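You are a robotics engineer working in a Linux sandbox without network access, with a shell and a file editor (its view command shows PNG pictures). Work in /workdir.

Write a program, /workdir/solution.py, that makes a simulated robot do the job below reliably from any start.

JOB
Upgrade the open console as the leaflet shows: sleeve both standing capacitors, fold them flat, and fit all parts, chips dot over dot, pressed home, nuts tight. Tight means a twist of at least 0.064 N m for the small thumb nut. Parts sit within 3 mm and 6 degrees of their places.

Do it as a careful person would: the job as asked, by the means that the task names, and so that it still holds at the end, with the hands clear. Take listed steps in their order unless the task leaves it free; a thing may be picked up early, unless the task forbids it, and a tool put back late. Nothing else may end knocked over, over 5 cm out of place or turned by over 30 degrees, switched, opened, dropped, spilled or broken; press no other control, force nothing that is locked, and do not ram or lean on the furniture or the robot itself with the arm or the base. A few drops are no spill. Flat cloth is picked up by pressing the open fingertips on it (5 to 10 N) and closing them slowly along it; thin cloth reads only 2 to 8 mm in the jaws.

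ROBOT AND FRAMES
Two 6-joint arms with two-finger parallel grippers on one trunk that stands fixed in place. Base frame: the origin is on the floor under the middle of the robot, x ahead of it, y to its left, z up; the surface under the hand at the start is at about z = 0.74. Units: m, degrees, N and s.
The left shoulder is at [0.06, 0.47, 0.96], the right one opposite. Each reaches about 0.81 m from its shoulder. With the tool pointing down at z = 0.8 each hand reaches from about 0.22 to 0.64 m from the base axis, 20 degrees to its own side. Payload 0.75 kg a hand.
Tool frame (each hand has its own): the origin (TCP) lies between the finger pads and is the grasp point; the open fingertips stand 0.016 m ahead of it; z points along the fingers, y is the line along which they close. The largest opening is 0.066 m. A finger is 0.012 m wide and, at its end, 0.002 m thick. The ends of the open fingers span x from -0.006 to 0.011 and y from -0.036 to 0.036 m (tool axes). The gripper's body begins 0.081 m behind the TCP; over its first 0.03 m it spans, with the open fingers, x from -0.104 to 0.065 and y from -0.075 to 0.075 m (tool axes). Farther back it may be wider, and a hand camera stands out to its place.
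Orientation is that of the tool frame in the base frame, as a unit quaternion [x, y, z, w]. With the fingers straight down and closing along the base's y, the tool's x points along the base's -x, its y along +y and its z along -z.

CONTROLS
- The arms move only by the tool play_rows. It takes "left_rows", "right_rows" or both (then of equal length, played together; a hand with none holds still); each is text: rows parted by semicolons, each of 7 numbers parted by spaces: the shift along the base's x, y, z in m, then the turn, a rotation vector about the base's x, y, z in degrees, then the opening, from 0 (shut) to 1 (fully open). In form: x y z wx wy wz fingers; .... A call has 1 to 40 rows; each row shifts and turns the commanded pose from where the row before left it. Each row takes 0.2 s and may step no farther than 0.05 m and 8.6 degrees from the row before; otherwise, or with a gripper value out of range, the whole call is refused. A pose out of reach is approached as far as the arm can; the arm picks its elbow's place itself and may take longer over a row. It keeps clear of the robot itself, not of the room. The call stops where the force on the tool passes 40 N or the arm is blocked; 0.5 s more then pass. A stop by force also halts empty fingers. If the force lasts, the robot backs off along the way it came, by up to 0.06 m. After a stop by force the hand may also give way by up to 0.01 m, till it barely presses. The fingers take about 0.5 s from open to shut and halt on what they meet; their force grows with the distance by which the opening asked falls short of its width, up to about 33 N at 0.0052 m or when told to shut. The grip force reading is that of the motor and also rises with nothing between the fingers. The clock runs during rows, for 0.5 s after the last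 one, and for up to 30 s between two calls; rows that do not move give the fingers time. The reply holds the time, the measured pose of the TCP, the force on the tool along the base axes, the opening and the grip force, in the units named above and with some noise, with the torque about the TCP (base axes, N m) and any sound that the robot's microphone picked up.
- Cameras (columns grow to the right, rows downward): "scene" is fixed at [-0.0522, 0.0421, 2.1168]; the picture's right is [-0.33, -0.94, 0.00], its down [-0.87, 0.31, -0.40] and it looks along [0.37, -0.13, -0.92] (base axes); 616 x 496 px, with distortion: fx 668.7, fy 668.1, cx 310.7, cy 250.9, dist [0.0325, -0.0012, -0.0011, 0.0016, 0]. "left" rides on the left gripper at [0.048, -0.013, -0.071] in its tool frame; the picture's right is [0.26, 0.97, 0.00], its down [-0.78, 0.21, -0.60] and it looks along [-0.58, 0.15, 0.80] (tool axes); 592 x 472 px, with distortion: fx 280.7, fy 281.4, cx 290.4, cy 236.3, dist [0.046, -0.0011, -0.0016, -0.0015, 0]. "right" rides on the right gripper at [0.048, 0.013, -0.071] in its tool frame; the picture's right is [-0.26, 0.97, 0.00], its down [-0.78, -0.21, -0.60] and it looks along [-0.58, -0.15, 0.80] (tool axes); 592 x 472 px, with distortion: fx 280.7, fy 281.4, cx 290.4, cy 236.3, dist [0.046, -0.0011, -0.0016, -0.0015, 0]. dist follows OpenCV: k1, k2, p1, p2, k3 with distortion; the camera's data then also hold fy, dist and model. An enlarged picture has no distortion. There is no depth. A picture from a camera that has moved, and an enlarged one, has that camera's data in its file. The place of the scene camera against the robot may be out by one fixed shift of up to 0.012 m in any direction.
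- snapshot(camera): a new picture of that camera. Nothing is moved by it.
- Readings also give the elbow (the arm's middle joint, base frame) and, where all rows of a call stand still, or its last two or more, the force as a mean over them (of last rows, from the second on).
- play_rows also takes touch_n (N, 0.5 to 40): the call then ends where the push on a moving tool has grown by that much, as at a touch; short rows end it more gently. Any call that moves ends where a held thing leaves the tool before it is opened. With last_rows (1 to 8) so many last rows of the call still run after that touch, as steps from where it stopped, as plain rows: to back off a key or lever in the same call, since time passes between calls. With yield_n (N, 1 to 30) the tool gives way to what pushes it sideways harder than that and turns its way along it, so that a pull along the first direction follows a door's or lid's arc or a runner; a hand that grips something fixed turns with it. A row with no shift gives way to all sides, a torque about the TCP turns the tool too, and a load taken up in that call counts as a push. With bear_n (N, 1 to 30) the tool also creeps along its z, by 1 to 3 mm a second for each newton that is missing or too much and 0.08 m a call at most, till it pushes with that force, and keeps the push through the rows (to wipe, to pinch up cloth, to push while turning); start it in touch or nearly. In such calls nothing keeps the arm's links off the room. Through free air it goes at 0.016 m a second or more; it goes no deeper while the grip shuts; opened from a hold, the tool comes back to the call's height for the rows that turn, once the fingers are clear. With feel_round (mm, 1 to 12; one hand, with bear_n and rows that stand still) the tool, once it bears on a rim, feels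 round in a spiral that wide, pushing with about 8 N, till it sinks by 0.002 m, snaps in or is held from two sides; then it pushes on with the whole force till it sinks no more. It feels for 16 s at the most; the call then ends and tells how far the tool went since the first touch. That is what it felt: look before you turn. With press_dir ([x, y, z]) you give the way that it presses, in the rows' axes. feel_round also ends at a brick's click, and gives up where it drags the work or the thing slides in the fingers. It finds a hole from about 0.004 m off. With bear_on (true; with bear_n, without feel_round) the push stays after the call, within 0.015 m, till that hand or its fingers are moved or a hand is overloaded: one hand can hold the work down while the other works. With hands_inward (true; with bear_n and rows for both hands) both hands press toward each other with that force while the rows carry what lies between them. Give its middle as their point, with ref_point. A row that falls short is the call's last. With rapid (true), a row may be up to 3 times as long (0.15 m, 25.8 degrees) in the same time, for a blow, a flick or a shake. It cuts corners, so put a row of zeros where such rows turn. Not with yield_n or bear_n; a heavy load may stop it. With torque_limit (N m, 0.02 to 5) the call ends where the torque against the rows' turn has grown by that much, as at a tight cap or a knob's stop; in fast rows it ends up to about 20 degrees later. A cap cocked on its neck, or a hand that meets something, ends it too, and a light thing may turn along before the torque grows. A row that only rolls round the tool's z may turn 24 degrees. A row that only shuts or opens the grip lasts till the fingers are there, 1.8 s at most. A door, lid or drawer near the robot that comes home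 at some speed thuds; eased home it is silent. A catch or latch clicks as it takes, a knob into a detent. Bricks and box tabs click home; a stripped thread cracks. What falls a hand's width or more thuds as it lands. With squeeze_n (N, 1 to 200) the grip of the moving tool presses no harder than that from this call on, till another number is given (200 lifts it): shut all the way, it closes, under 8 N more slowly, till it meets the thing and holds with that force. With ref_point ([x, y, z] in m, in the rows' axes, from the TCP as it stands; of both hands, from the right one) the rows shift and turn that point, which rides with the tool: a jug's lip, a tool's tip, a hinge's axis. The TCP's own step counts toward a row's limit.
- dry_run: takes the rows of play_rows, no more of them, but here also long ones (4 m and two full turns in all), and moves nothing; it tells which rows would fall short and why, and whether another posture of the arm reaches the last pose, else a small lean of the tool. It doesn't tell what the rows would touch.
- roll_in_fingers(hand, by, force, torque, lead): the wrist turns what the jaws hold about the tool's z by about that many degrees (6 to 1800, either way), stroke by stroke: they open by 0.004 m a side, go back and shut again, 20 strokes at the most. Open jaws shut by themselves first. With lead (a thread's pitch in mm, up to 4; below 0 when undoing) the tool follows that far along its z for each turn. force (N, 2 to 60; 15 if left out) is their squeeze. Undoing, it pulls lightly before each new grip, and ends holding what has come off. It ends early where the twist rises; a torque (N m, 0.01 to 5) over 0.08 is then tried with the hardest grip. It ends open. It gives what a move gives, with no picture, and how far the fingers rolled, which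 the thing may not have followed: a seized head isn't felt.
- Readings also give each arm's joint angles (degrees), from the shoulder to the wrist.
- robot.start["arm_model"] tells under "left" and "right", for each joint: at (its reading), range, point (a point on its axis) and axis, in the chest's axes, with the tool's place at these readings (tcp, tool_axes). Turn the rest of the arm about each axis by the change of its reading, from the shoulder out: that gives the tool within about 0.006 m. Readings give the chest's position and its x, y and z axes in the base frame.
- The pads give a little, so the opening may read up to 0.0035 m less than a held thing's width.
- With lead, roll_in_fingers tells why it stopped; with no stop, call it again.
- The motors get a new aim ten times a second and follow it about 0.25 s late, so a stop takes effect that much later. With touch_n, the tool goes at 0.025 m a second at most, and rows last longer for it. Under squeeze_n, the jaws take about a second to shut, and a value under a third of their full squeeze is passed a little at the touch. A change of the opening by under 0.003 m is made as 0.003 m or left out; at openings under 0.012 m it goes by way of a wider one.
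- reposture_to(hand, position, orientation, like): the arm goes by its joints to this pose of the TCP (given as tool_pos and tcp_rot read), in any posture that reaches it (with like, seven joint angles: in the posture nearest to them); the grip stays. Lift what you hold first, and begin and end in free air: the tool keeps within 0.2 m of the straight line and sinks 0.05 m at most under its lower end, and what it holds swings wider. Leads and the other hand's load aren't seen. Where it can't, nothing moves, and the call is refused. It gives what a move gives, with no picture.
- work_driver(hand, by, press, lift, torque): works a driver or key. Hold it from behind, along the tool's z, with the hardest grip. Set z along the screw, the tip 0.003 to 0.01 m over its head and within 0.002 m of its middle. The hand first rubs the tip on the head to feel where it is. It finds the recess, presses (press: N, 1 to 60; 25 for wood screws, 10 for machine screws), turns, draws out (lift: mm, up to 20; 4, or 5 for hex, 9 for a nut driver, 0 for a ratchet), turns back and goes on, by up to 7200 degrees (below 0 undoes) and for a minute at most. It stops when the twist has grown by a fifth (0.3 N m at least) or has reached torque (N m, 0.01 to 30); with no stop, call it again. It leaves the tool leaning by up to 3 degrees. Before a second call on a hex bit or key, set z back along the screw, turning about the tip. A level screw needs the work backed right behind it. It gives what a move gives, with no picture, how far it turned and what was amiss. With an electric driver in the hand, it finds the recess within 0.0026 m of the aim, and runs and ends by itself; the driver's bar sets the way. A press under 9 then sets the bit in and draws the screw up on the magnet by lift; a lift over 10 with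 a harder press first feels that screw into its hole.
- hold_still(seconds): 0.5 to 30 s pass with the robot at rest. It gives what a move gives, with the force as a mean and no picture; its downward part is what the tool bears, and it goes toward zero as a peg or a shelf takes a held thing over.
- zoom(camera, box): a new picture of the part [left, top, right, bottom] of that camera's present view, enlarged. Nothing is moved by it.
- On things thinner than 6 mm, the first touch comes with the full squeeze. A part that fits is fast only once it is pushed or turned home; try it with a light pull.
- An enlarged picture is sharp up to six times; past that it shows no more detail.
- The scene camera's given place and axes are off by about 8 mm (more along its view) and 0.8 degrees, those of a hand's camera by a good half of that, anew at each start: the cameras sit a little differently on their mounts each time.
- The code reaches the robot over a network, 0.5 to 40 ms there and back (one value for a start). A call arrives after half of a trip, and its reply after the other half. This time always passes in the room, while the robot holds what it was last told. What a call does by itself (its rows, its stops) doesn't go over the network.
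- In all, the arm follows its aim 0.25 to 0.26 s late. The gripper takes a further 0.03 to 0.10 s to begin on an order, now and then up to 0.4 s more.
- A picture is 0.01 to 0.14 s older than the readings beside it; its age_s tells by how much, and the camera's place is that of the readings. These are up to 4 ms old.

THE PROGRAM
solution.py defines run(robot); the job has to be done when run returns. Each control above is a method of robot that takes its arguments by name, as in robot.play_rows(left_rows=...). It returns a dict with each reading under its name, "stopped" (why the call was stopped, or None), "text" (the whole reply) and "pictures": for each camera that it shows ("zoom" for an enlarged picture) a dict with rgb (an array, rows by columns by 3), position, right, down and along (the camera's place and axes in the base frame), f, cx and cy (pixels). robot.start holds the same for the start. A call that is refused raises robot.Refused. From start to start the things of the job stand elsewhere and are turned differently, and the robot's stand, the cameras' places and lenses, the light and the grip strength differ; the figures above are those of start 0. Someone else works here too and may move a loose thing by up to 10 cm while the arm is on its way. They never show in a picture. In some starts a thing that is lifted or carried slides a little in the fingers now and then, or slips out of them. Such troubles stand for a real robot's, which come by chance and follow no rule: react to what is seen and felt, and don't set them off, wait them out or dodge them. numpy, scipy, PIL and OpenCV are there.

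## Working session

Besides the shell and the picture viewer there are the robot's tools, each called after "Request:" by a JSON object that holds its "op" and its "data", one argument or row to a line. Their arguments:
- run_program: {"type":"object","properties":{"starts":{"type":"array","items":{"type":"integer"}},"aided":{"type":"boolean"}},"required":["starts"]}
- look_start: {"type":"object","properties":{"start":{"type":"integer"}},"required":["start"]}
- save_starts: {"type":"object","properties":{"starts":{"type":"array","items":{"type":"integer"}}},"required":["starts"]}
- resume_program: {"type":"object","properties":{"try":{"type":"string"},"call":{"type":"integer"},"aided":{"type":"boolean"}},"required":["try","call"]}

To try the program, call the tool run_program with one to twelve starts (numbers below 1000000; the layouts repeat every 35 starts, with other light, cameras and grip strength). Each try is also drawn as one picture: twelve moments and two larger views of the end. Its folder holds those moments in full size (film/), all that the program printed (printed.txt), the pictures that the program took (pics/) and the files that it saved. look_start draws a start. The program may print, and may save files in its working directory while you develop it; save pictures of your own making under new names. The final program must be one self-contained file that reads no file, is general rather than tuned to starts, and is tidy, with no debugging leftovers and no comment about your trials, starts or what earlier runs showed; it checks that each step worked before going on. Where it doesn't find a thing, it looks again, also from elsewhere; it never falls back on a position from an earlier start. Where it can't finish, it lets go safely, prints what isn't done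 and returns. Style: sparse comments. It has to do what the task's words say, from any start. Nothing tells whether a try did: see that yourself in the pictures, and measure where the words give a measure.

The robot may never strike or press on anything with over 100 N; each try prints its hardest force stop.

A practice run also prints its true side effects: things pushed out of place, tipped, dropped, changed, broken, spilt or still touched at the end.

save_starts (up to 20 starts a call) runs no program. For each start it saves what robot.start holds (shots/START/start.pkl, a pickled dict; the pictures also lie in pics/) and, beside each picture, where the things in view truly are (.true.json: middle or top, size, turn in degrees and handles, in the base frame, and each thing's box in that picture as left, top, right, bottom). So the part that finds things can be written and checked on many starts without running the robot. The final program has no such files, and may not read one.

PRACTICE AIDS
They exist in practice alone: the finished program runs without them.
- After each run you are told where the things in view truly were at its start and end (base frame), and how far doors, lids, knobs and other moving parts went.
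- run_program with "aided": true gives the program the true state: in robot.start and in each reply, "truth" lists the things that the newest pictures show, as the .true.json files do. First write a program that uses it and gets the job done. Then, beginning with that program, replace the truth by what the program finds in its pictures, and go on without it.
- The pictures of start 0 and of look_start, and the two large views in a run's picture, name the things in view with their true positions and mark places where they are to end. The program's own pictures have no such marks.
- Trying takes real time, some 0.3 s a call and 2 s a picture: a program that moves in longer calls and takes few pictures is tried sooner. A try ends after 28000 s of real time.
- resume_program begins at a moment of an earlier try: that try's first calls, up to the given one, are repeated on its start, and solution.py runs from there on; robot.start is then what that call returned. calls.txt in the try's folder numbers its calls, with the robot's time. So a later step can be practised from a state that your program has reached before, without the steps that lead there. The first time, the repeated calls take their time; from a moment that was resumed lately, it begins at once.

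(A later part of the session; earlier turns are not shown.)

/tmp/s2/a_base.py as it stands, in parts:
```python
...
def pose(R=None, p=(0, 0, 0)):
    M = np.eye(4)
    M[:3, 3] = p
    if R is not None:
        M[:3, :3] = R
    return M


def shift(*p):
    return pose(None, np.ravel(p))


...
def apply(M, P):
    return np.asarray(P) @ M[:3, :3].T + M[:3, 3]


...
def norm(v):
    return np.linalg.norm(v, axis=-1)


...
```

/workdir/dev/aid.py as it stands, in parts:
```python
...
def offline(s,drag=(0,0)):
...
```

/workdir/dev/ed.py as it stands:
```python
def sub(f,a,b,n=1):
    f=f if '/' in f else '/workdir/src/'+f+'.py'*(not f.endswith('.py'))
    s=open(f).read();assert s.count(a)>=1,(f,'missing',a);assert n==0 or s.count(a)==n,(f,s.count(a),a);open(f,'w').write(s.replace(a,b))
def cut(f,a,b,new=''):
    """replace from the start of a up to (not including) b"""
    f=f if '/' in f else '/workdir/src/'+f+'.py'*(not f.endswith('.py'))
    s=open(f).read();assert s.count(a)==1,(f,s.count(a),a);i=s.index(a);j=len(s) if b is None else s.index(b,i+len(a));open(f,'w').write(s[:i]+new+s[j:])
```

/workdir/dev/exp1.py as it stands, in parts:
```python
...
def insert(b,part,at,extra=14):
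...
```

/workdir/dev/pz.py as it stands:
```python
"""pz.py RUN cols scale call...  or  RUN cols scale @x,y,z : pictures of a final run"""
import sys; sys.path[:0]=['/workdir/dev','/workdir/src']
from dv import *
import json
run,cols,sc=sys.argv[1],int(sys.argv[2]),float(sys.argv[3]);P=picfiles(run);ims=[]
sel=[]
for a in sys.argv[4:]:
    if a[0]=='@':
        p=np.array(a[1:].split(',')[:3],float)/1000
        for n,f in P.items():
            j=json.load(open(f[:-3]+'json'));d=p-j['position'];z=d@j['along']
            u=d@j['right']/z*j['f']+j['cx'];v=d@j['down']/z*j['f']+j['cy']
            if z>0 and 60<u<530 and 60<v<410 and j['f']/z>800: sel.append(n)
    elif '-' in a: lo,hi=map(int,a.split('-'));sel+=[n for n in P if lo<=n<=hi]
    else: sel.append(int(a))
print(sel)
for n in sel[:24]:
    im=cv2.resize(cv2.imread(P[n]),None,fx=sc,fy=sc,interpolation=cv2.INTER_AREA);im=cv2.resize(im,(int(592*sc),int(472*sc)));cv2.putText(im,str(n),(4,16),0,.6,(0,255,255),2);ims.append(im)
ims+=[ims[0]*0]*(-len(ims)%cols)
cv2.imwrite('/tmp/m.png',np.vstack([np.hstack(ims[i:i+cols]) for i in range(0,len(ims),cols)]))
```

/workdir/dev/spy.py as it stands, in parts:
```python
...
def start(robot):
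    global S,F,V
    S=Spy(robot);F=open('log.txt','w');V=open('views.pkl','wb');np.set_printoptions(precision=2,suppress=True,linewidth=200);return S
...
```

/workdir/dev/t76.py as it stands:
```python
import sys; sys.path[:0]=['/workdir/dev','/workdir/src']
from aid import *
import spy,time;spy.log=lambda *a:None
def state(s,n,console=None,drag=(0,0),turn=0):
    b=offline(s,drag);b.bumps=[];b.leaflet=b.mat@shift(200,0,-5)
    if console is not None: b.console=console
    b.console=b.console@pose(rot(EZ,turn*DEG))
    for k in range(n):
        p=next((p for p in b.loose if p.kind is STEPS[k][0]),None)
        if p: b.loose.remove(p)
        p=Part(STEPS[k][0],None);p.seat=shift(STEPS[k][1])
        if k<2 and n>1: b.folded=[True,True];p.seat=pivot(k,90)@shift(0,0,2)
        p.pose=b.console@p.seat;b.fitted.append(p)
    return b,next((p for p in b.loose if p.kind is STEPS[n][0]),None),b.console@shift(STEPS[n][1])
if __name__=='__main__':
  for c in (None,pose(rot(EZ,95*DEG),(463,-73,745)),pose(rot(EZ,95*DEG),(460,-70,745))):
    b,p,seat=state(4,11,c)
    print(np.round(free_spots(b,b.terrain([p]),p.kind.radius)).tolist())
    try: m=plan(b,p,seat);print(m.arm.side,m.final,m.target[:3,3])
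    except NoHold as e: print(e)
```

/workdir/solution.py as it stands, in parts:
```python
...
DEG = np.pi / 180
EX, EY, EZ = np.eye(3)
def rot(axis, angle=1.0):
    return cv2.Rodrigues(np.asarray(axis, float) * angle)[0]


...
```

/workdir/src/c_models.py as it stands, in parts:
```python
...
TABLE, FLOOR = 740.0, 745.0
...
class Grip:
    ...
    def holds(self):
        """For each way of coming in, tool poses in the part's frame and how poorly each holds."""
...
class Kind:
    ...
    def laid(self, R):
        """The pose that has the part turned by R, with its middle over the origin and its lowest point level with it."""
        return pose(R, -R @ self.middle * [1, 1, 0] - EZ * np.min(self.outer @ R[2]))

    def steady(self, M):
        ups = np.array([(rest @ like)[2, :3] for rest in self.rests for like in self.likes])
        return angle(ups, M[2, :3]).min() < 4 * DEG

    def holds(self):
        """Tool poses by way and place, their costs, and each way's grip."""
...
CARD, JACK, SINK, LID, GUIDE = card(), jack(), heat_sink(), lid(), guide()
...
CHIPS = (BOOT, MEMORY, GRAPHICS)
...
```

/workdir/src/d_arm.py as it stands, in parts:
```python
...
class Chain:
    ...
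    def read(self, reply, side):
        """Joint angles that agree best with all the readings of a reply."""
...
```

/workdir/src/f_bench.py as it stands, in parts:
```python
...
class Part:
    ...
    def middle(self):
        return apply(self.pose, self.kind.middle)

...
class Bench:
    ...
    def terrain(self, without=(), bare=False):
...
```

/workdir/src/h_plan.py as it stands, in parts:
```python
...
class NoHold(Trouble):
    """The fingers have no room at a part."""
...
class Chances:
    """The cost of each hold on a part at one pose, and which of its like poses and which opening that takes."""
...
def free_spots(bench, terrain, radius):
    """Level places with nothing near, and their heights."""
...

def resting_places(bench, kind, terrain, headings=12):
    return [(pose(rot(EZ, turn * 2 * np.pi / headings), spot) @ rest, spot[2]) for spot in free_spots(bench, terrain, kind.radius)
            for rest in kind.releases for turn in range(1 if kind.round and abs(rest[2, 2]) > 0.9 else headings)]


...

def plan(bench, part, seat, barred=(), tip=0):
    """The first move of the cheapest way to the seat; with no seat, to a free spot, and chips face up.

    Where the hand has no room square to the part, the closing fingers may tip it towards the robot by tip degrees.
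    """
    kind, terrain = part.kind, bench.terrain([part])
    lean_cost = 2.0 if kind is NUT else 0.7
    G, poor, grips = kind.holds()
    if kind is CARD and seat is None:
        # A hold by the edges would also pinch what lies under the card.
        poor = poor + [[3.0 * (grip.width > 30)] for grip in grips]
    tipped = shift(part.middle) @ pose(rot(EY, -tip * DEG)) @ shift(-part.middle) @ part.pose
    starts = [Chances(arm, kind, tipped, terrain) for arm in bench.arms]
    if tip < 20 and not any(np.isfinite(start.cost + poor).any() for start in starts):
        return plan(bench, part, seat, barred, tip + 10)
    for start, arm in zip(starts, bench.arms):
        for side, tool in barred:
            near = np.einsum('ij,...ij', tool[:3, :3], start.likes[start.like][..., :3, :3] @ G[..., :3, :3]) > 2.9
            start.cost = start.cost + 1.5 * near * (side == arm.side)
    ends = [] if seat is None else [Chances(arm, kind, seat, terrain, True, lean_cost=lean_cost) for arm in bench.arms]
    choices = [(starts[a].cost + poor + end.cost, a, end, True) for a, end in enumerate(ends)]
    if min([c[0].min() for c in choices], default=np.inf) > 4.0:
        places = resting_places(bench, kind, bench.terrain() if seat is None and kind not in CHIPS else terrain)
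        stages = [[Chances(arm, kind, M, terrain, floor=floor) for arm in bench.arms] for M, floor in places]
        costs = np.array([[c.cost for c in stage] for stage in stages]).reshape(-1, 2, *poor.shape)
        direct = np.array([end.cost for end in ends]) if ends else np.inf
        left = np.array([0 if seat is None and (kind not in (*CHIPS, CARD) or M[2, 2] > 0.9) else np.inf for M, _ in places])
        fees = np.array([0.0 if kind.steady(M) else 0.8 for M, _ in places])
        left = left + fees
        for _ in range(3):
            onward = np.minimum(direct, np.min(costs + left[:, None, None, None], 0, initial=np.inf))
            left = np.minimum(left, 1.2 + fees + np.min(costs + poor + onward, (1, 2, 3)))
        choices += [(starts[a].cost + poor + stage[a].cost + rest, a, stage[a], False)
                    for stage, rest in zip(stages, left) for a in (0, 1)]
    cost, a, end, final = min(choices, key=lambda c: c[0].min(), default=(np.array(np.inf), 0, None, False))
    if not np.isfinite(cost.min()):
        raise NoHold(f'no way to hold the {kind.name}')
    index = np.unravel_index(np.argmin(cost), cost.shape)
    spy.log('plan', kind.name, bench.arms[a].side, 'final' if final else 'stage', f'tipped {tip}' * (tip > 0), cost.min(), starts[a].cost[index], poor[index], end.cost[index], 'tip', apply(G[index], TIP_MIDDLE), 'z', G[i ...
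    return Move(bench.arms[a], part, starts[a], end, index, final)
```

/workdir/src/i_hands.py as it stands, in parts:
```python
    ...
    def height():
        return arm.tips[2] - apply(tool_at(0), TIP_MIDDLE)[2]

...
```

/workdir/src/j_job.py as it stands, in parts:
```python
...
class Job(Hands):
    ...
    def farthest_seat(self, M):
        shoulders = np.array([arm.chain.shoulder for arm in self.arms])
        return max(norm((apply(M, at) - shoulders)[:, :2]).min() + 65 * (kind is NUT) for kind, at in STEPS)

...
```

```bash
cd /workdir; grep -n "LID\b" src/c_models.py | head; sed -n '/^class Kind/,/^def \|^[A-Z]* = /p' src/c_models.py; grep -n "class Terrain" -A95 src/e_room.py
```

```text
229:CARD, JACK, SINK, LID, GUIDE = card(), jack(), heat_sink(), lid(), guide()
234:KINDS = (SLEEVE, BOOT, MEMORY, SPACER, CARD, NUT, GRAPHICS, LID, SINK, JACK, GUIDE)
239:         + [(GRAPHICS, (25, -4, 34.3)), (LID, (-102, 42, 33.5)), (SINK, (-52, 58, 22.6)),
class Kind:
    """What a part looks like and how it can be held; how it rests, may be propped up, or topples into a rest."""

    def __init__(self, name, pieces, hull, grips, rests, turns=1, two_ended=False, squeeze=15, props=(), topples=()):
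        self.name, self.shape, self.hull, self.grips, self.squeeze = name, Shape(pieces, 1.0), hull, grips, squeeze
        self.round, self.sketch = turns > 2, Shape([p for p in pieces if p.paint or p.weight > 0.55 or p.weight == 0.25], 1.0 if turns > 2 else 1.5)
        self.outer = np.concatenate([p.points for p in hull])
        self.middle = (self.outer.min(0) + self.outer.max(0)) / 2
        self.radius = norm(self.outer - self.middle).max()
        self.skin = np.concatenate([p.skin() for p in hull])
        self.rests, self.lies, self.releases = ([self.laid(R) for R in (*rests, *more)] for more in ((), props, topples))
        ends = [np.eye(4)] + [pose(rot(EY, np.pi), 2 * self.middle * EZ)] * two_ended
        self.likes = np.array([E @ pose(rot(EZ, 2 * np.pi * k / turns)) for E in ends for k in range(turns)])
        self._holds = None

    def laid(self, R):
        """The pose that has the part turned by R, with its middle over the origin and its lowest point level with it."""
        return pose(R, -R @ self.middle * [1, 1, 0] - EZ * np.min(self.outer @ R[2]))

    def steady(self, M):
        ups = np.array([(rest @ like)[2, :3] for rest in self.rests for like in self.likes])
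        return angle(ups, M[2, :3]).min() < 4 * DEG

    def holds(self):
        """Tool poses by way and place, their costs, and each way's grip."""
        if self._holds is None:
            count = len(DEPTHS) * max(len(g.slide) for g in self.grips)
            G, cost, grips = zip(*[(np.resize(G, (count, 4, 4)), np.resize(poor, count) + g.cost, g)
                                   for g in self.grips for G, poor in g.holds()])
            self._holds = np.array(G), np.array(cost), grips
        return self._holds


UPRIGHT, UPSIDE_DOWN = np.eye(3), rot(EX, np.pi)
ON_SIDES, ON_ENDS = ([rot(axis, s * np.pi / 2) for s in (1, -1)] for axis in (EX, EY))


def chip(name, pins, paint):
31:class Terrain:
32-    """Heights over the table, on a grid of one millimetre."""
33-
34-    ORIGIN, SIZE = np.array([100, -760]), (850, 1460)
35-
36-    def __init__(self, level):
37-        self.fine = np.full(self.SIZE, level, np.float32) if np.isscalar(level) else level.copy()
38-        self._wide = None
39-
40-    def raise_to(self, points, height):
41-        hull = cv2.convexHull(np.round((points[:, :2] - self.ORIGIN)[:, ::-1]).astype(np.int32))
42-        (x0, y0), (x1, y1) = np.maximum(hull.min((0, 1)), 0), np.maximum(hull.max((0, 1)) + 1, 0)
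43-        patch = self.fine[y0:y1, x0:x1]
44-        if patch.size:
45-            np.maximum(patch, cv2.fillConvexPoly(np.zeros_like(patch), hull - [x0, y0], float(height)), out=patch)
46-        self._wide = None
47-
48-    def add(self, pieces, M):
49-        for p in pieces:
50-            if not p.flat:
51-                P = apply(M, p.points)
52-                self.raise_to(P, P[:, 2].max())
53-
54-    def height(self, P, wide=False):
55-        if wide and self._wide is None:
56-            self._wide = cv2.dilate(self.fine, np.ones((17, 17), np.uint8))
57-        i = np.clip((P[..., 0] - self.ORIGIN[0] + 0.5).astype(int), 0, self.SIZE[0] - 1)
58-        j = np.clip((P[..., 1] - self.ORIGIN[1] + 0.5).astype(int), 0, self.SIZE[1] - 1)
59-        return (self._wide if wide else self.fine)[i, j]
60-
61-    def over(self, tools, points, wide):
62-        """How high above the terrain the lowest of the points stands, for each tool pose."""
63-        lowest, points = np.zeros(len(tools)), np.c_[points, np.ones(len(points))].astype(np.float32)
64-        for k in range(0, len(tools), 200):
65-            P = points @ np.swapaxes(tools[k:k + 200, :3], 1, 2).astype(np.float32)
66-            lowest[k:k + 200] = np.min(P[..., 2] - self.height(P, wide), 1)
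67-        return lowest
68-
69-    def body_room(self, tools, gap):
70-        return self.over(tools, np.concatenate([HAND_BODY] + both_fingers(FINGER_ROOT, gap)), True)
71-
72-    def tip_room(self, tools, gap, wide=False):
73-        return self.over(tools, np.concatenate(both_fingers(FINGER_END[::3 if wide else 1], gap)), wide)
74-
75-    def room(self, tools, gap, load=None):
76-        room = np.minimum(self.body_room(tools, gap), self.tip_room(tools, gap, True))
77-        return room if load is None else np.minimum(room, self.over(tools, load, True))
78-
79-
80-def poses(R, p):
81-    M = np.zeros((len(R), 4, 4))
82-    M[:, :3, :3], M[:, :3, 3], M[:, 3, 3] = R, p, 1
83-    return M
84-
85-
86-def hand_turns(leans, headings=12, rolls=18):
87-    """Orientations of a hand that points down, or leans by one of the given angles."""
88-    out = [rot([np.cos(a), np.sin(a), 0], lean * DEG) @ spin(2, np.arange(rolls) * 2 * np.pi / rolls) @ rot(EY, np.pi)
89-           for lean in leans for a in np.arange(headings if lean else 1) * 2 * np.pi / headings]
90-    return np.concatenate(out)
91-
92-
93-def effort(q, since):
94-    return np.max(np.abs(q - since) * [1.5, 1.5, 1, 1, 1, 1], -1)
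95-
96-
97-def parking(arm):
98-    return arm.solve(pose(rot(EY, np.pi), PARKED[arm.side]))
99-
100-
101-def joint_line(a, b, step):
102-    return np.linspace(a, b, int(np.max(np.abs(b - a)) / (step * DEG)) + 2)[1:]
103-
104-
105-def route(start, end, room, terrain):
106-    """The legs of a way by the joints that lifts and draws in no more than need be, and how much room it lacks."""
107-    up, home = np.array([0, -1, 0, 0, 1, 0]), np.array([0, -8, 100, 0, 85, 0]) * DEG
108-    ends, short = room([start, end], terrain), effort(end, start) < 12 * DEG
109-    needs = min(ends[0] - 2, 10), min(ends.min() - 2, 12) if short else 24, min(ends[1] - 2, 10)
110-    lands = terrain, terrain if short else Terrain(np.maximum(terrain.fine, FLOOR + 16)), terrain
111-    best = np.inf, None
112-    for draw_in, lift in itertools.product((0, 0.3, 0.7), np.array([0, 2.5, 5, 8, 12, 17, 24]) * DEG):
113-        a, b = (np.clip(x + lift * up, np.minimum(LOWEST, x), np.maximum(HIGHEST, x)) for x in (start, end))
114-        c, d = (x + draw_in * (home - x) * [0, 1, 1, 0, 1, 0] for x in (a, b))
115-        stops = start, a, c, d, b, end
116-        legs = [(x, y, k) for x, y, k in zip(stops, stops[1:], (0, 1, 1, 1, 2)) if np.any(x != y)]
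117-        lack = sum(np.clip(needs[k] - room(joint_line(x, y, 2), lands[k]), 0, 40).sum() for x, y, k in legs)
118-        if lack < best[0]:
119-            best = lack, [(x, y) for x, y, _ in legs]
120-        if lack == 0:
121-            break
122-    return best
123-
124-
125-def travel(arm, q, terrain, load=None):
126-    """Moves by the joints to q, over everything in between."""
```

```bash
cd /workdir; cat > dev/t77.py <<'E'
import sys; sys.path[:0]=['/workdir/dev','/workdir/src']
from t76 import *
b,p,seat=state(4,11,pose(rot(EZ,95*DEG),(460,-70,745)))
land=b.terrain([p]);kind=p.kind
print(kind.radius,p.middle,seat[:3,3],b.mat[:3,3],len(kind.releases))
grid=np.stack(np.meshgrid(np.arange(200,640,2.0),np.arange(-520,440,2.0),indexing='ij'),-1)
h=land.height(grid)
im=np.zeros((*h.shape,3),np.uint8);im[h==FLOOR]=(160,100,40);im[h==TABLE]=(90,140,160);im[h>FLOOR]=(60,60,60)
im=cv2.resize(im,None,fx=2,fy=2,interpolation=cv2.INTER_NEAREST)
t=time.time()
for x in range(290,520,20):
  for y in range(-260,260,20):
    z=float(land.height(np.array([x,y.__float__()])))
    if z>FLOOR: continue
    for a,arm in enumerate(b.arms):
        c=min((Chances(arm,kind,pose(rot(EZ,hd*DEG),(x,y,z))@kind.releases[0],land,floor=z).cost+kind.holds()[1]).min() for hd in (0,90))
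        if np.isfinite(c): cv2.circle(im,(y+520+6*a-3,x-200),3,((0,0,255),(0,255,0))[a],-1)
for s in free_spots(b,land,kind.radius): cv2.circle(im,(int(s[1]+520),int(s[0]-200)),int(kind.radius),(255,255,255))
cv2.imwrite('/tmp/m.png',im[::-1,::-1]);print(time.time()-t)
E
python3 dev/t77.py
```

```text
31.624752963462022 [520. 195. 757.] [ 427.04970844 -175.2724004   778.5       ] [ 455. -100.  745.] 4
4.5889012813568115
```

View /tmp/m.png

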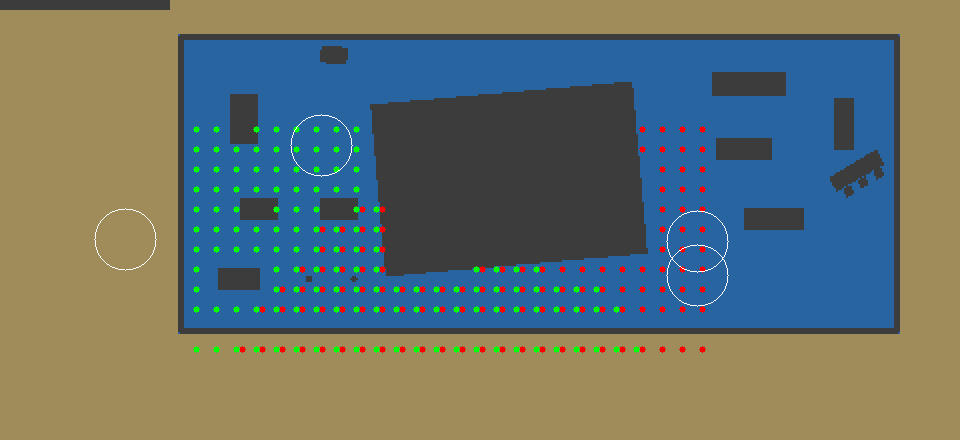

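```bash
cd /workdir; sed -n 95,245p src/c_models.py; cat runs/022_start424/printed.txt
```

```text
class Grip:
    """Two opposite sides by which a part can be held: the axis across them and the box that they bound."""

    def __init__(self, axis, sides, cost=0.0, fits=True, slide=(0,), tip=TIP_MIDDLE):
        self.axis, self.lo, self.hi, self.cost, self.fits = axis, sides.lo, sides.hi, cost, fits
        self.slide, self.tip, self.width = slide, np.array(tip), (sides.hi - sides.lo)[axis]

    def holds(self):
        """For each way of coming in, tool poses in the part's frame and how poorly each holds."""
        across, middle, size = np.eye(3)[self.axis], (self.lo + self.hi) / 2, self.hi - self.lo
        others = [i for i in range(3) if i != self.axis]
        longer = np.eye(3)[max(others, key=lambda i: size[i])]
        for flip in (1, -1):
            for a in np.arange(48) * 7.5 * DEG:
                ahead = rot(across, a) @ np.eye(3)[others[1]]
                R = np.c_[np.cross(flip * across, ahead), flip * across, ahead]
                to_edge = np.min(size / 2 / (np.abs(ahead) + 1e-9))
                tips = np.array([middle + s * longer + (d - to_edge) * ahead for s in self.slide for d in DEPTHS])
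                pads = (PAD_POINTS - self.tip) @ R.T + tips[:, None] - middle
                area = 1.4 * np.clip(np.min((size / 2 - np.abs(pads))[..., others], -1) + 0.5, 0, 1).sum(1)
                poor = np.where(area > 4, 5 / (area + 1e-3), np.inf) + 0.02 * np.abs(np.repeat(self.slide, len(DEPTHS)))
                yield [pose(R, t - R @ self.tip) for t in tips], poor - 0.005 * np.tile(DEPTHS, len(self.slide))


class Kind:
    """What a part looks like and how it can be held; how it rests, may be propped up, or topples into a rest."""

    def __init__(self, name, pieces, hull, grips, rests, turns=1, two_ended=False, squeeze=15, props=(), topples=()):
        self.name, self.shape, self.hull, self.grips, self.squeeze = name, Shape(pieces, 1.0), hull, grips, squeeze
        self.round, self.sketch = turns > 2, Shape([p for p in pieces if p.paint or p.weight > 0.55 or p.weight == 0.25], 1.0 if turns > 2 else 1.5)
        self.outer = np.concatenate([p.points for p in hull])
        self.middle = (self.outer.min(0) + self.outer.max(0)) / 2
        self.radius = norm(self.outer - self.middle).max()
        self.skin = np.concatenate([p.skin() for p in hull])
        self.rests, self.lies, self.releases = ([self.laid(R) for R in (*rests, *more)] for more in ((), props, topples))
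        ends = [np.eye(4)] + [pose(rot(EY, np.pi), 2 * self.middle * EZ)] * two_ended
        self.likes = np.array([E @ pose(rot(EZ, 2 * np.pi * k / turns)) for E in ends for k in range(turns)])
        self._holds = None

    def laid(self, R):
        """The pose that has the part turned by R, with its middle over the origin and its lowest point level with it."""
        return pose(R, -R @ self.middle * [1, 1, 0] - EZ * np.min(self.outer @ R[2]))

    def steady(self, M):
        ups = np.array([(rest @ like)[2, :3] for rest in self.rests for like in self.likes])
        return angle(ups, M[2, :3]).min() < 4 * DEG

    def holds(self):
        """Tool poses by way and place, their costs, and each way's grip."""
        if self._holds is None:
            count = len(DEPTHS) * max(len(g.slide) for g in self.grips)
            G, cost, grips = zip(*[(np.resize(G, (count, 4, 4)), np.resize(poor, count) + g.cost, g)
                                   for g in self.grips for G, poor in g.holds()])
            self._holds = np.array(G), np.array(cost), grips
        return self._holds


UPRIGHT, UPSIDE_DOWN = np.eye(3), rot(EX, np.pi)
ON_SIDES, ON_ENDS = ([rot(axis, s * np.pi / 2) for s in (1, -1)] for axis in (EX, EY))


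def chip(name, pins, paint):
    length = pins * PITCH + 1.6
    places = [((i - (pins - 1) / 2) * PITCH, s) for i in range(pins) for s in (-1, 1)]
    pieces = [box(length, 14, (4.6, 8), 0 if paint == 'orange' else -1, 'black'),
              box(length - 1, 13, (8.01, 8.01), 0, paint, weight=0),
              box(span(2, 21), 9, (8.02, 8.02), 0, 'print' if paint == 'black' else paint, weight=0),
              rod(3.5 - length / 2, 0, 4.5, 8.1, 1, 'dot', weight=1.5)]
    pieces += [box(length - 2, span(s * 7.4, 0.8), (6.3, 6.3), 0, 'print', weight=0) for s in (-1, 1)]
    pieces += [box(length - 1, (s * 7.8, s * 7.8), (4.5, 6.5), 0, 'print', axis=1, facing=s, weight=0) for s in (-1, 1)]
    pieces += [box(span(x, 1.45), span(s * 7.4, 0.7), (4.5, 6.3), weight=0.25) for x, s in places]
    pieces += [box(span(x, 0.5), span(s * 7.62, 0.25), (0, 4.5), weight=0.08) for x, s in places]
    grips = [Grip(1, box(length, 15.6, (2.5, 8)), slide=(0, -length / 4, length / 4)),
             Grip(0, box(length, 14, (4.6, 8)), 0.1), Grip(2, box(length, 14, (0, 8)), 2, False)]
    return Kind(name, pieces, [box(length, 15.6, (0, 8))], grips, [UPRIGHT, *ON_SIDES, UPSIDE_DOWN])


def card():
    board = box(108, 40, (10.4, 12), 0, 'purple', corner=3)
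    pieces = [board, rod(-45, 0, 4.65, 12.05), rod(45, 0, 4.65, 12.05),
              box(span(-28, 11.7), span(15.45, 6.9), (12, 15.3), 1, 'yellow')]
    pieces += [box(span(x, 7.85), span(13.85, 7.2), (12, 13.3), -1, weight=0.5) for x in (-8.05, 5.95, 19.85)]
    pieces += socket(0, 0, 20, 53, 12, 16.4) + [box(52, 18, (4.4, 10.4), -1, weight=0.2)]
    hull = [board, box(53, 20, (0, 16.4)), box(span(-28, 11.7), span(15.45, 6.9), (12, 15.3))]
    grips = [Grip(1, box(100, 40, (7, 12)), slide=(0, -14, 14)), Grip(1, box(53, 20, (12, 16.4)), 1.0)]
    return Kind('upgrade card', pieces, hull, grips, [UPRIGHT, UPSIDE_DOWN])


def jack():
    body, tongue = box(15.8, 54, (5, 27), -1, 'black', corner=0.5), box(4.5, 36, (0, 5), -1, 'black', weight=0.5)
    pieces, barrels = [body, tongue], []
    for y, paint in ((-17.15, 'yellow'), (0, 'white'), (17.15, 'red')):
        barrels.append(rod(y, 17, 8.15, (9.8, 17.8), 0, 'any', axis=0, weight=0.6))
        pieces += [rod(0, y, 8.9, 27.1, 1, paint), rod(y, 17, 12, (8, 9.8), 1, paint, axis=0, weight=0.6)]
    return Kind('jack block', pieces + barrels, [body, tongue] + barrels, [Grip(1, body)],
                [rot(EY, 39 * DEG), rot(EY, -np.pi / 2), UPSIDE_DOWN],
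                props=[UPRIGHT, rot(EY, 105 * DEG)], topples=[rot(EY, 18 * DEG)])


def heat_sink():
    pieces = [box(25.2, 9, (0, 25), -1, 'black'), box(10.65, 5, (25.1, 25.1), -1, weight=0.6)]
    pieces += [box(span((i - 2.5) * 5, 1.05), span(y, 3.5), (0, 25), -1, 'black', weight=0.5 if i % 5 == 0 else 0.15)
               for i in range(6) for y in (-6.25, 6.25)]
    body = box(26, 16, (0, 25))
    return Kind('heat sink', pieces, [body], [Grip(0, body), Grip(1, body, 0.2), Grip(2, body, 1, False)],
                [UPRIGHT, ON_SIDES[0], ON_ENDS[0], UPSIDE_DOWN], 2)


def lid():
    body = box(29.3, 53, (0.2, 10), 0, 'grey')
    pieces = [body] + [rod(0, y, 4.2, 10.05, -1, 'hole') for y in (-14, 14)]
    return Kind('modulator lid', pieces, [box(30.5, 54.5, (0, 10))], [Grip(0, body, slide=(0, -10, 10)), Grip(1, body, 0.2)],
                [UPRIGHT, ON_SIDES[0], ON_ENDS[0], UPSIDE_DOWN], 2)


def guide():
    body = box(72, 22, (0, 26), 0, 'grey', corner=2)
    pieces = [body, box(66.9, 16.9, (26.05, 26.05), -1, 'any', corner=1), box(57.5, 10.5, (-0.05, -0.05), -1, 'any', facing=-1)]
    return Kind('cartridge guide', pieces, [body], [Grip(1, body, slide=(0, -16, 16)), Grip(2, body, 1, False)],
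                [UPRIGHT, ON_SIDES[0], UPSIDE_DOWN], 2)


def tube(name, diameter, bore, length, tone, paint, collar=0.0, slide=(0,), tip=TIP_MIDDLE, **more):
    body = rod(0, 0, diameter, (collar, length), tone, paint)
    solids = [body] + [rod(0, 0, 9.4, (0, collar), tone, paint)] * (collar > 0)
    holes = [rod(0, 0, bore, length + 0.05, -1, 'hole'), rod(0, 0, bore, -0.05, -1, 'hole', facing=-1)]
    grips = [Grip(1, box(4, diameter, (collar, length)), slide=slide, tip=tip),
             Grip(2, box(0.8 * diameter, 0.8 * diameter, (0, length)), 1, False, (0, -2.5, 2.5, -5, 5))]
    rests = [UPRIGHT] * (length < 2 * diameter) + [ON_ENDS[0]] + [UPSIDE_DOWN] * (collar > 0)
    return Kind(name, solids + holes, solids, grips, rests, 24, collar == 0, **more)


MEMORY, BOOT, GRAPHICS = chip('memory chip', 12, 'black'), chip('boot chip', 14, 'orange'), chip('graphics chip', 20, 'black')
CARD, JACK, SINK, LID, GUIDE = card(), jack(), heat_sink(), lid(), guide()
SLEEVE = tube('sleeve', 8.5, 6.9, 26, 0, 'black', slide=(0, -6, 6), squeeze=5)
SPACER = tube('spacer', 11, 4.6, 11.4, 0, 'white')
NUT = tube('thumb nut', 13, 4.3, 13, 0, 'gold', 3.8, tip=(0, 0, TIP), props=[rot(EY, 62 * DEG)])
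CHIPS = (BOOT, MEMORY, GRAPHICS)
KINDS = (SLEEVE, BOOT, MEMORY, SPACER, CARD, NUT, GRAPHICS, LID, SINK, JACK, GUIDE)

STEPS = ([(SLEEVE, (*at, CAP_PIVOT + 2)) for at in CAPACITORS]
         + [(BOOT, (28, -56, 21)), (MEMORY, (-30, -56, 21)), (MEMORY, (-84, -56, 21))]
         + [(SPACER, (*at, 20.6)) for at in STUDS] + [(CARD, (25, -4, 21.3))] + [(NUT, (*at, 33.4)) for at in STUDS]
         + [(GRAPHICS, (25, -4, 34.3)), (LID, (-102, 42, 33.5)), (SINK, (-52, 58, 22.6)),
            (JACK, (104, 40, 20.9)), (GUIDE, (24, 56, PCB))])
  400 s  The sleeve is fitted.
  472 s  The sleeve is fitted.
  618 s  Held up: the boot chip lies the other way round
  697 s  The boot chip is fitted.
  830 s  The memory chip is fitted.
 1025 s  The memory chip is fitted.
 1074 s  The spacer is fitted.
 1126 s  The spacer is fitted.
 1167 s  The upgrade card is fitted.
 1364 s  The thumb nut is fitted.
 1468 s  Held up: stopped in row 3 (right hand): the held thing left the tool; the commanded pose is now the measured one
 1601 s  Held up: the console is not where it was
 1648 s  The thumb nut is fitted.
 1715 s  The graphics chip is fitted.
 2271 s  Held up: no modulator lid was found
 2271 s  The modulator lid is not fitted.
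 2318 s  The heat sink is fitted.
 2398 s  The jack block is fitted.
 2444 s  The cartridge guide is fitted.
 2952 s  Held up: no modulator lid was found
 2952 s  The modulator lid is not fitted.
Not done: fit the modulator lid
```

```bash
cd /workdir; cp -r src old/src_022; python3 - <<'E'
import sys; sys.path.insert(0,'/workdir/dev')
from ed import *
sub('h_plan','''def resting_places(bench, kind, terrain, headings=12):
    return [(pose(rot(EZ, turn * 2 * np.pi / headings), spot) @ rest, spot[2]) for spot in free_spots(bench, terrain, kind.radius)
            for rest in kind.releases for turn in range(1 if kind.round and abs(rest[2, 2]) > 0.9 else headings)]
''','''def resting_places(bench, kind, terrain, headings=12, cramped=False):
    """Poses on free spots, and their floors; a cramped spot takes the part only at some headings."""
    spots = free_spots(bench, terrain, np.median(np.ptp(kind.outer, axis=0)) / 2 if cramped else kind.radius)
    places = [(pose(rot(EZ, turn * 2 * np.pi / headings), spot) @ rest, spot[2]) for spot in spots
              for rest in kind.releases for turn in range(1 if kind.round and abs(rest[2, 2]) > 0.9 else headings)]
    return [(M, floor) for M, floor in places if not cramped or terrain.height(apply(M, kind.skin), True).max() <= floor]
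''')
sub('h_plan','''def plan(bench, part, seat, barred=(), tip=0):''','''def plan(bench, part, seat, barred=(), tip=0, cramped=False):''')
sub('h_plan','''    if tip < 20 and not any(np.isfinite(start.cost + poor).any() for start in starts):
        return plan(bench, part, seat, barred, tip + 10)
''','''    if not any(np.isfinite(start.cost + poor).any() for start in starts):
        if tip >= 20:
            raise NoHold(f'no way to hold the {kind.name}')
        return plan(bench, part, seat, barred, tip + 10)
''')
sub('h_plan','''        places = resting_places(bench, kind, bench.terrain() if seat is None and kind not in CHIPS else terrain)
        stages = [[Chances(arm, kind, M, terrain, floor=floor) for arm in bench.arms] for M, floor in places]
''','''        places = resting_places(bench, kind, bench.terrain() if seat is None and kind not in CHIPS else terrain, cramped=cramped)
        stages = [[Chances(arm, kind, M, terrain, floor=None if cramped else floor) for arm in bench.arms] for M, floor in places]
''')
sub('h_plan','''    if not np.isfinite(cost.min()):
        raise NoHold(f'no way to hold the {kind.name}')
    index''','''    if not np.isfinite(cost.min()):
        if cramped:
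            raise NoHold(f'no way to move the {kind.name}')
        return plan(bench, part, seat, barred, tip, True)
    index''')
E
cat > dev/t78.py <<'E'
import sys; sys.path[:0]=['/workdir/dev','/workdir/src']
from t76 import *
import h_plan
def chain(b,p,seat,maxn=5):
    out=[]
    for i in range(maxn):
        t=time.time();notes.clear()
        try: m=plan(b,p,seat)
        except NoHold as e: return out+['DEAD '+str(e)],False
        out.append(f"{m.arm.side[0]}{'F' if m.final else np.round(apply(m.target,p.kind.middle)[:2]).astype(int).tolist()}{'!cr' if any(notes) else ''} {time.time()-t:.0f}s")
        if m.final: return out,True
        p.pose=m.target
        if not p.kind.steady(p.pose):
            if p.kind is JACK and 0.9<p.pose[2,2]<0.99:
                p.pose=shift(*p.middle[:2],apply(p.pose,JACK.outer)[:,2].min())@JACK.laid(p.pose[:3,:3]@rot(EY,21*DEG))
    return out+['LOOP'],False
notes=[];rp=h_plan.resting_places
def spyrp(*a,cramped=False,**k): notes.append(cramped);return rp(*a,cramped=cramped,**k)
h_plan.resting_places=spyrp
if __name__=='__main__':
  for c in (pose(rot(EZ,95*DEG),(463,-73,745)),pose(rot(EZ,95*DEG),(460,-70,745)),pose(rot(EZ,95*DEG),(445,-70,745))):
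    b,p,seat=state(4,11,c);print(chain(b,p,seat))
E
OMP_NUM_THREADS=1 OPENBLAS_NUM_THREADS=1 python3 dev/t78.py
```

```text
(['l[340, 0]!cr 20s', 'rF 1s'], True)
(['l[338, 0]!cr 19s', 'rF 1s'], True)
(['l[494, 120] 3s', 'l[494, 120] 2s', 'rF 0s'], True)
```

```bash
cd /workdir; sed -n '1015,1075p' runs/022_start424/calls.txt | cut -c1-260; grep -n "def twist" -B2 -A22 src/d_arm.py; grep -n "def roll" -A16 src/d_arm.py
```

```text
1015 1567.3 s play_rows
1016 1569.2 s play_rows
1017 1570.3 s hold_still
1018 1570.3 s zoom
1019 1571.8 s play_rows
1020 1572.8 s play_rows
1021 1573.7 s play_rows
1022 1575.4 s play_rows
1023 1579.1 s play_rows
1024 1580.3 s play_rows
1025 1584.0 s play_rows
1026 1585.0 s hold_still
1027 1585.0 s zoom
1028 1586.2 s play_rows
1029 1587.1 s play_rows
1030 1589.0 s play_rows
1031 1592.8 s play_rows
1032 1593.9 s play_rows
1033 1597.7 s play_rows
1034 1598.7 s hold_still
1035 1598.7 s zoom
1036 1600.9 s play_rows
1037 1601.9 s play_rows
1038 1603.2 s play_rows
1039 1604.0 s reposture_to
1040 1605.8 s play_rows
1041 1606.8 s hold_still
1042 1606.8 s zoom
1043 1611.1 s play_rows
1044 1612.1 s hold_still
1045 1612.2 s zoom
1046 1613.3 s play_rows
1047 1614.2 s play_rows
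1048 1615.2 s play_rows
1049 1616.8 s play_rows
1050 1618.3 s play_rows
1051 1619.6 s play_rows
1052 1621.1 s play_rows
1053 1622.5 s play_rows
1054 1624.0 s play_rows
1055 1625.5 s play_rows
1056 1627.0 s play_rows
1057 1628.6 s play_rows
1058 1630.1 s play_rows
1059 1631.6 s play_rows
1060 1633.1 s play_rows
1061 1634.7 s play_rows
1062 1636.2 s play_rows
1063 1637.7 s play_rows
1064 1639.2 s play_rows
1065 1640.8 s play_rows
1066 1642.3 s play_rows
1067 1643.8 s play_rows
1068 1645.1 s play_rows
1069 1646.5 s play_rows
1070 1647.8 s play_rows
1071 1651.8 s play_rows
1072 1655.0 s play_rows
1073 1656.0 s hold_still
1074 1656.0 s zoom
1075 1660.0 s play_rows
245-        self.send(aims, pace + 0.01, rest, **options)
246-
247:    def twist(self, anew=False):
248-        """The torque with which the hand turns clockwise about the fingers."""
249-        if anew:
250-            self.send([], rest=4)
251-        spy.log('twist', self.q[5] / DEG, -self.torque @ self.chain.tool(self.q)[:3, 2], (self.goal - self.q)[5] / DEG, self.gap)  #dev
252-        return -self.torque @ self.chain.tool(self.q)[:3, 2]
253-
254-    def grip(self, opening, squeeze=None, rest=2):
255-        self.opening = float(np.clip(opening, 0, JAWS))
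256-        self.send([], rest=rest, **({'squeeze_n': squeeze} if squeeze else {}))
257-
258-    def push(self, force, **options):
259-        """Pushes down with the fingertips at their goal."""
260-        M, axes, points = self.chain.frames(self.goal)
261-        levers = np.cross(axes, apply(M, TIP_MIDDLE) - points) @ self.base[:3, :3].T
262-        torques = -force * levers[:, 2]
263-        self.slack = np.where(np.abs(torques) > 300, np.sign(torques), self.slack)
264-        self.send([self.command(GIVE * torques)], 0.25, 3, **options)
265-
266-    def look(self, box=(0, 0, 592, 472), settle=True):
267-        if settle:
268-            self.note(self.robot.hold_still(seconds=0.5))
269-        reply = self.robot.zoom(camera=self.side, box=[int(round(v)) for v in box])
238:    def roll(self, q, to, pace=2.7, rest=1, **options):
239-        """Holds the arm at q and rolls the hand, which shakes the friction off the other joints."""
240-        turn = to - self.goal[5]
241-        n = int(abs(turn) / (8.5 * pace * DEG)) + 1
242-        self.goal, self.slack = np.r_[q[:5], self.goal[5]], np.zeros(6)
243-        aims = [self.command() @ pose(rot(EZ, turn * k / n)) for k in range(n + 1)]
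244-        self.goal[5] = to
245-        self.send(aims, pace + 0.01, rest, **options)
246-
247-    def twist(self, anew=False):
248-        """The torque with which the hand turns clockwise about the fingers."""
249-        if anew:
250-            self.send([], rest=4)
251-        spy.log('twist', self.q[5] / DEG, -self.torque @ self.chain.tool(self.q)[:3, 2], (self.goal - self.q)[5] / DEG, self.gap)  #dev
252-        return -self.torque @ self.chain.tool(self.q)[:3, 2]
253-
254-    def grip(self, opening, squeeze=None, rest=2):
```

```bash
cd /workdir; cat > dev/t79.py <<'E'
import sys; sys.path[:0]=['/workdir/dev','/workdir/src']
from t78 import *
import j_job
class J: farthest_seat=j_job.Job.farthest_seat
def station(b):
    J.arms=b.arms;j=J()
    if j.farthest_seat(b.console)<680: return b.console
    steps=[shift(x,y,0) for x in range(-32,1,2) for y in range(-24,25,2) if np.hypot(x,y)<32.5]
    return min(steps,key=lambda S:max(j.farthest_seat(S@b.console),672)+0.05*norm(S[:3,3]))@b.console
dx=float(sys.argv[1])
for s in map(int,sys.argv[2:]):
    C=shift(dx,0,0)@station(offline(s))
    for n in (11,12,13,14,7,10):
        b,p,seat=state(s,n,C)
        if p is None: continue
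        out,ok=chain(b,p,seat)
        if len(out)>1 or not ok: print(s%35,n,p.kind.name,ok,out,flush=True)
E
export OMP_NUM_THREADS=1 OPENBLAS_NUM_THREADS=1; (nohup python3 dev/t79.py -12 $(seq 350 367) > /tmp/sw1.txt 2>&1 &); (nohup python3 dev/t79.py -12 $(seq 368 384) > /tmp/sw2.txt 2>&1 &); python3 dev/pz.py 022_start424 3 0.7 1000-1076
```

```text
[1000, 1018, 1027, 1035, 1042, 1045, 1074]
```

View /tmp/m.png

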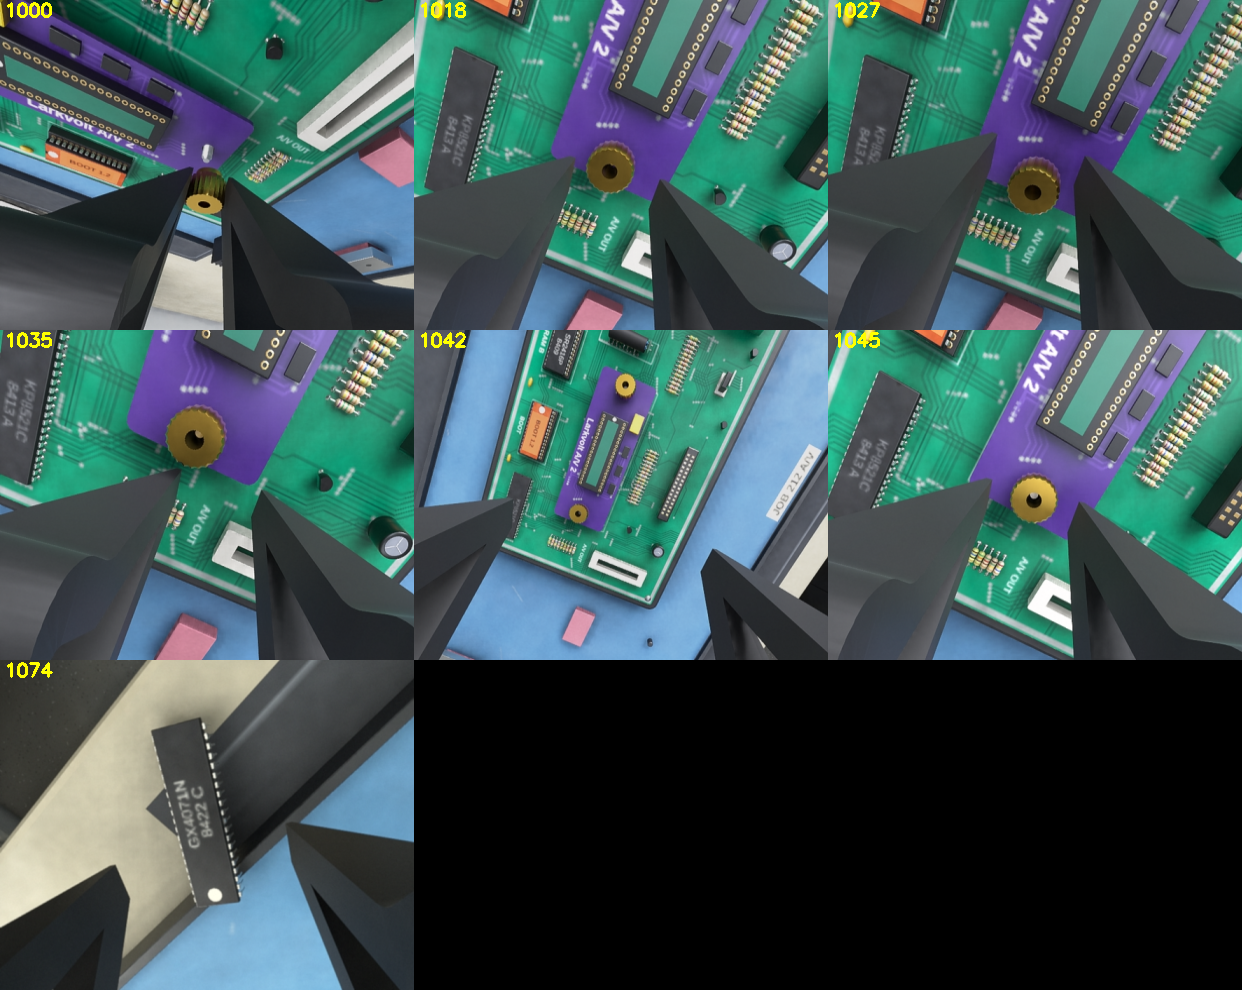

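```bash
cd /workdir; python3 - <<'E'
import glob,re
for f in sorted(glob.glob('runs/02[01]_start*/log.txt')):
    L=open(f).read().split('\n');cur=None;nuts=[];n=[]
    for l in L:
        w=l.split()
        if 'stroke' in w: 
            i=w.index('stroke');n.append([w[i+1],[],l])
        elif 'twist' in w and n:
            i=w.index('twist');n[-1][1].append((float(w[i+1]),float(w[i+2])))
        elif 'STEP' in w and 'nut' in l: nuts.append(n);n=[]
    for n in nuts:
        print(f[5:16],[s[0] for s in n])
        for s in n:
            if s[1]: print('    ',s[0],' '.join(f'{int(100*t)}' for a,t in s[1]))
E
```

```text
020_start15 ['0.0', '300.0', '600.0', '900.0', '1200.0', '1500.0', '1800.0']
     1500.0 12 14 13 11 4 9 6 2 1 8 9 5 0 5 6 9 14 13 9 11 11 8 6 9 9 -4 -3
     1800.0 18 16 9 12 2 13 20 17 22 16
020_start15 ['0.0', '300.0', '600.0', '900.0', '1200.0', '1500.0', '1800.0']
     1500.0 7 9 6 2 3 5 6 2 -4 5 6 7 8 6 6 8 4 5 7 8 10 5 7 10 8
     1800.0 5 4 10 1 3 10 4 7 10 10 17 14 15 6 1 27 20 22 15
020_start25 ['0.0', '300.0', '600.0', '900.0', '1200.0', '1500.0', '1800.0']
     1500.0 1 5 -4 0 2 4 4 -3 3 -2 4 5 6 12 5 10 9 3 10 3 6 5 -3 1 5
     1800.0 11 16 17 17 17 4 21 15
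020_start25 ['0.0', '300.0', '600.0', '900.0', '1200.0', '1500.0', '1800.0']
     1500.0 10 5 9 7 5 6 4 6 8 4 0 4 10 5 14 6 10 13 9 11 7 7 -1 6 4 7 3
     1800.0 14 11 26 24 14 16
020_start26 ['0.0', '300.0', '600.0', '900.0', '1200.0', '1500.0', '1800.0']
     1500.0 6 7 4 3 5 8 0 -1 5 6 6 7 10 2 4 9 1 6 5 7 1 7 4 4 -1
     1800.0 4 3 4 7 9 14 13 8 -3 27 23 22 19
020_start26 ['0.0', '300.0', '600.0', '900.0', '1200.0', '1500.0', '1800.0']
     1500.0 10 2 14 9 7 4 5 9 7 10 10 4 10 11 8 8 7 8 13 12 12 5 7 0 11 8
     1800.0 1 11 4 6 4 8 4 5 -1 10 8 9 4 14 10 10 10 7 13 14 16 13 23 15
020_start27 ['0.0', '300.0', '600.0', '900.0', '1200.0', '1500.0', '1800.0']
     1500.0 6 15 9 2 7 7 7 6 5 6 3 3 2 4 4 11 9 7 8 7 8 8 10 3 22 17 14 17
     1800.0 11 28 27
020_start27 ['0.0', '300.0', '600.0', '900.0', '1200.0', '1500.0', '1800.0']
     1500.0 5 5 2 6 7 2 2 1 1 2 7 6 7 7 7 9 5 10 9 6 5 7 7 1 8
     1800.0 2 10 4 4 4 3 6 3 12 22 17 17 15 14 8 5 24 21
020_start28 ['0.0', '300.0', '600.0', '900.0', '1200.0', '1500.0', '1800.0']
     1500.0 3 -2 2 7 4 -2 5 3 6 4 1 3 -1 7 -3 7 6 3 9 0 6 6 7 4 4
     1800.0 3 2 1 6 8 9 21 16 11 2 20 15 28 28
020_start28 ['0.0', '300.0', '600.0', '900.0', '1200.0', '1500.0', '1800.0']
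     1500.0 -1 7 8 -4 7 6 3 7 1 6 9 -3 7 7 7 9 0 10 3 -1 0 -3 6 0 9
     1800.0 -1 0 2 0 1 4 15 18 19 11 7 -1 33 32 15 9 9 7 23 23
020_start29 ['0.0', '300.0', '600.0', '900.0', '1200.0', '1500.0', '1800.0']
     1500.0 7 7 4 6 8 8 1 3 4 0 -1 3 2 -1 7 5 1 4 3 0 5 5 2 4 5
     1800.0 -3 2 4 2 -2 1 1 6 2 4 14 10 14 10 14 9 -1 18 20 20 16 6 -4 28 20
020_start29 ['0.0', '300.0', '600.0', '900.0', '1200.0', '1500.0', '1800.0']
     1500.0 2 8 -1 -1 7 5 -1 1 -1 6 -2 3 4 10 14 12 6 6 10 9 4 3 5 3 0 4
     1800.0 8 4 8 16 12 16 11 10 -2 8 15 12
020_start30 ['0.0', '300.0', '600.0', '900.0', '1200.0', '1500.0']
     1500.0 16 12 14 14 9 9 9 2 8 4 -4 -3 4 -3 11 8 15 14
020_start30 ['0.0', '300.0', '600.0', '900.0', '1200.0', '1500.0', '1800.0']
     1500.0 6 2 5 6 5 1 2 3 6 -1 7 6 1 -1 5 0 5 5 3 -1 7 1 0 7 12
     1800.0 3 1 3 7 7 19 12 21 16 13 -2 23 20
020_start31 ['0.0', '300.0', '600.0', '900.0', '1200.0', '1500.0', '1800.0']
     1500.0 4 4 10 7 10 7 2 3 -2 1 -2 -2 0 2 2 8 11 5 8 9 16 10 8 7 11 15 15
     1800.0 10 17 11 -2 28 26
020_start31 ['0.0', '300.0', '600.0', '900.0', '1200.0', '1500.0', '1800.0']
     1500.0 4 6 7 2 2 7 6 6 2 4 4 3 4 5 5 0 3 3 5 4 2 9 3 3 8
     1800.0 0 3 3 10 11 7 9 7 10 14 15 17 19 17 14
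020_start32 ['0.0', '300.0', '600.0', '900.0', '1200.0', '1500.0', '1800.0']
     1500.0 7 5 5 7 0 5 6 6 4 7 2 8 4 7 2 -1 6 3 2 -1 0 -1 6 4 3
     1800.0 2 -3 4 5 5 0 7 1 10 20 11 22 19 6 -2 26 19
020_start32 ['0.0', '300.0', '600.0', '900.0', '1200.0', '1500.0', '1800.0']
     1500.0 7 4 12 4 -6 4 2 1 2 5 3 8 13 16 12 10 8 10 9 8 2 -2 3 8 4 -1
     1800.0 -1 6 14 14 19 21 17 20
020_start33 ['0.0', '300.0', '600.0', '900.0', '1200.0', '1500.0', '1800.0']
     1500.0 12 5 13 10 3 3 0 4 1 4 2 -1 2 8 9 11 13 10 7 9 11 10 3 8 9 2
     1800.0 15 11 20 19
020_start33 ['0.0', '300.0', '600.0', '900.0', '1200.0', '1500.0', '1800.0']
     1500.0 1 1 4 5 1 3 8 1 7 0 4 5 12 3 6 5 -1 8 6 2 5 5 10 6 7
     1800.0 2 9 4 2 2 2 2 4 1 3 3 6 -1 4 0 7 3 -1 9 3 11 14 17 23 21
020_start34 ['0.0', '300.0', '600.0', '900.0', '1200.0', '1500.0', '1800.0']
     1500.0 9 12 7 3 6 1 1 4 3 5 -5 -3 3 7 8 10 9 9 7 4 2 2 13 10 14 13 19 19
     1800.0 6 20 23
020_start34 ['0.0', '300.0', '600.0', '900.0', '1200.0', '1500.0', '1800.0']
     1500.0 2 7 6 3 5 1 2 1 5 5 5 3 1 3 2 1 4 0 2 3 2 -1 8 8 3
     1800.0 6 2 8 4 5 4 5 -2 6 7 16 10 22 16 9 8 24 23
```

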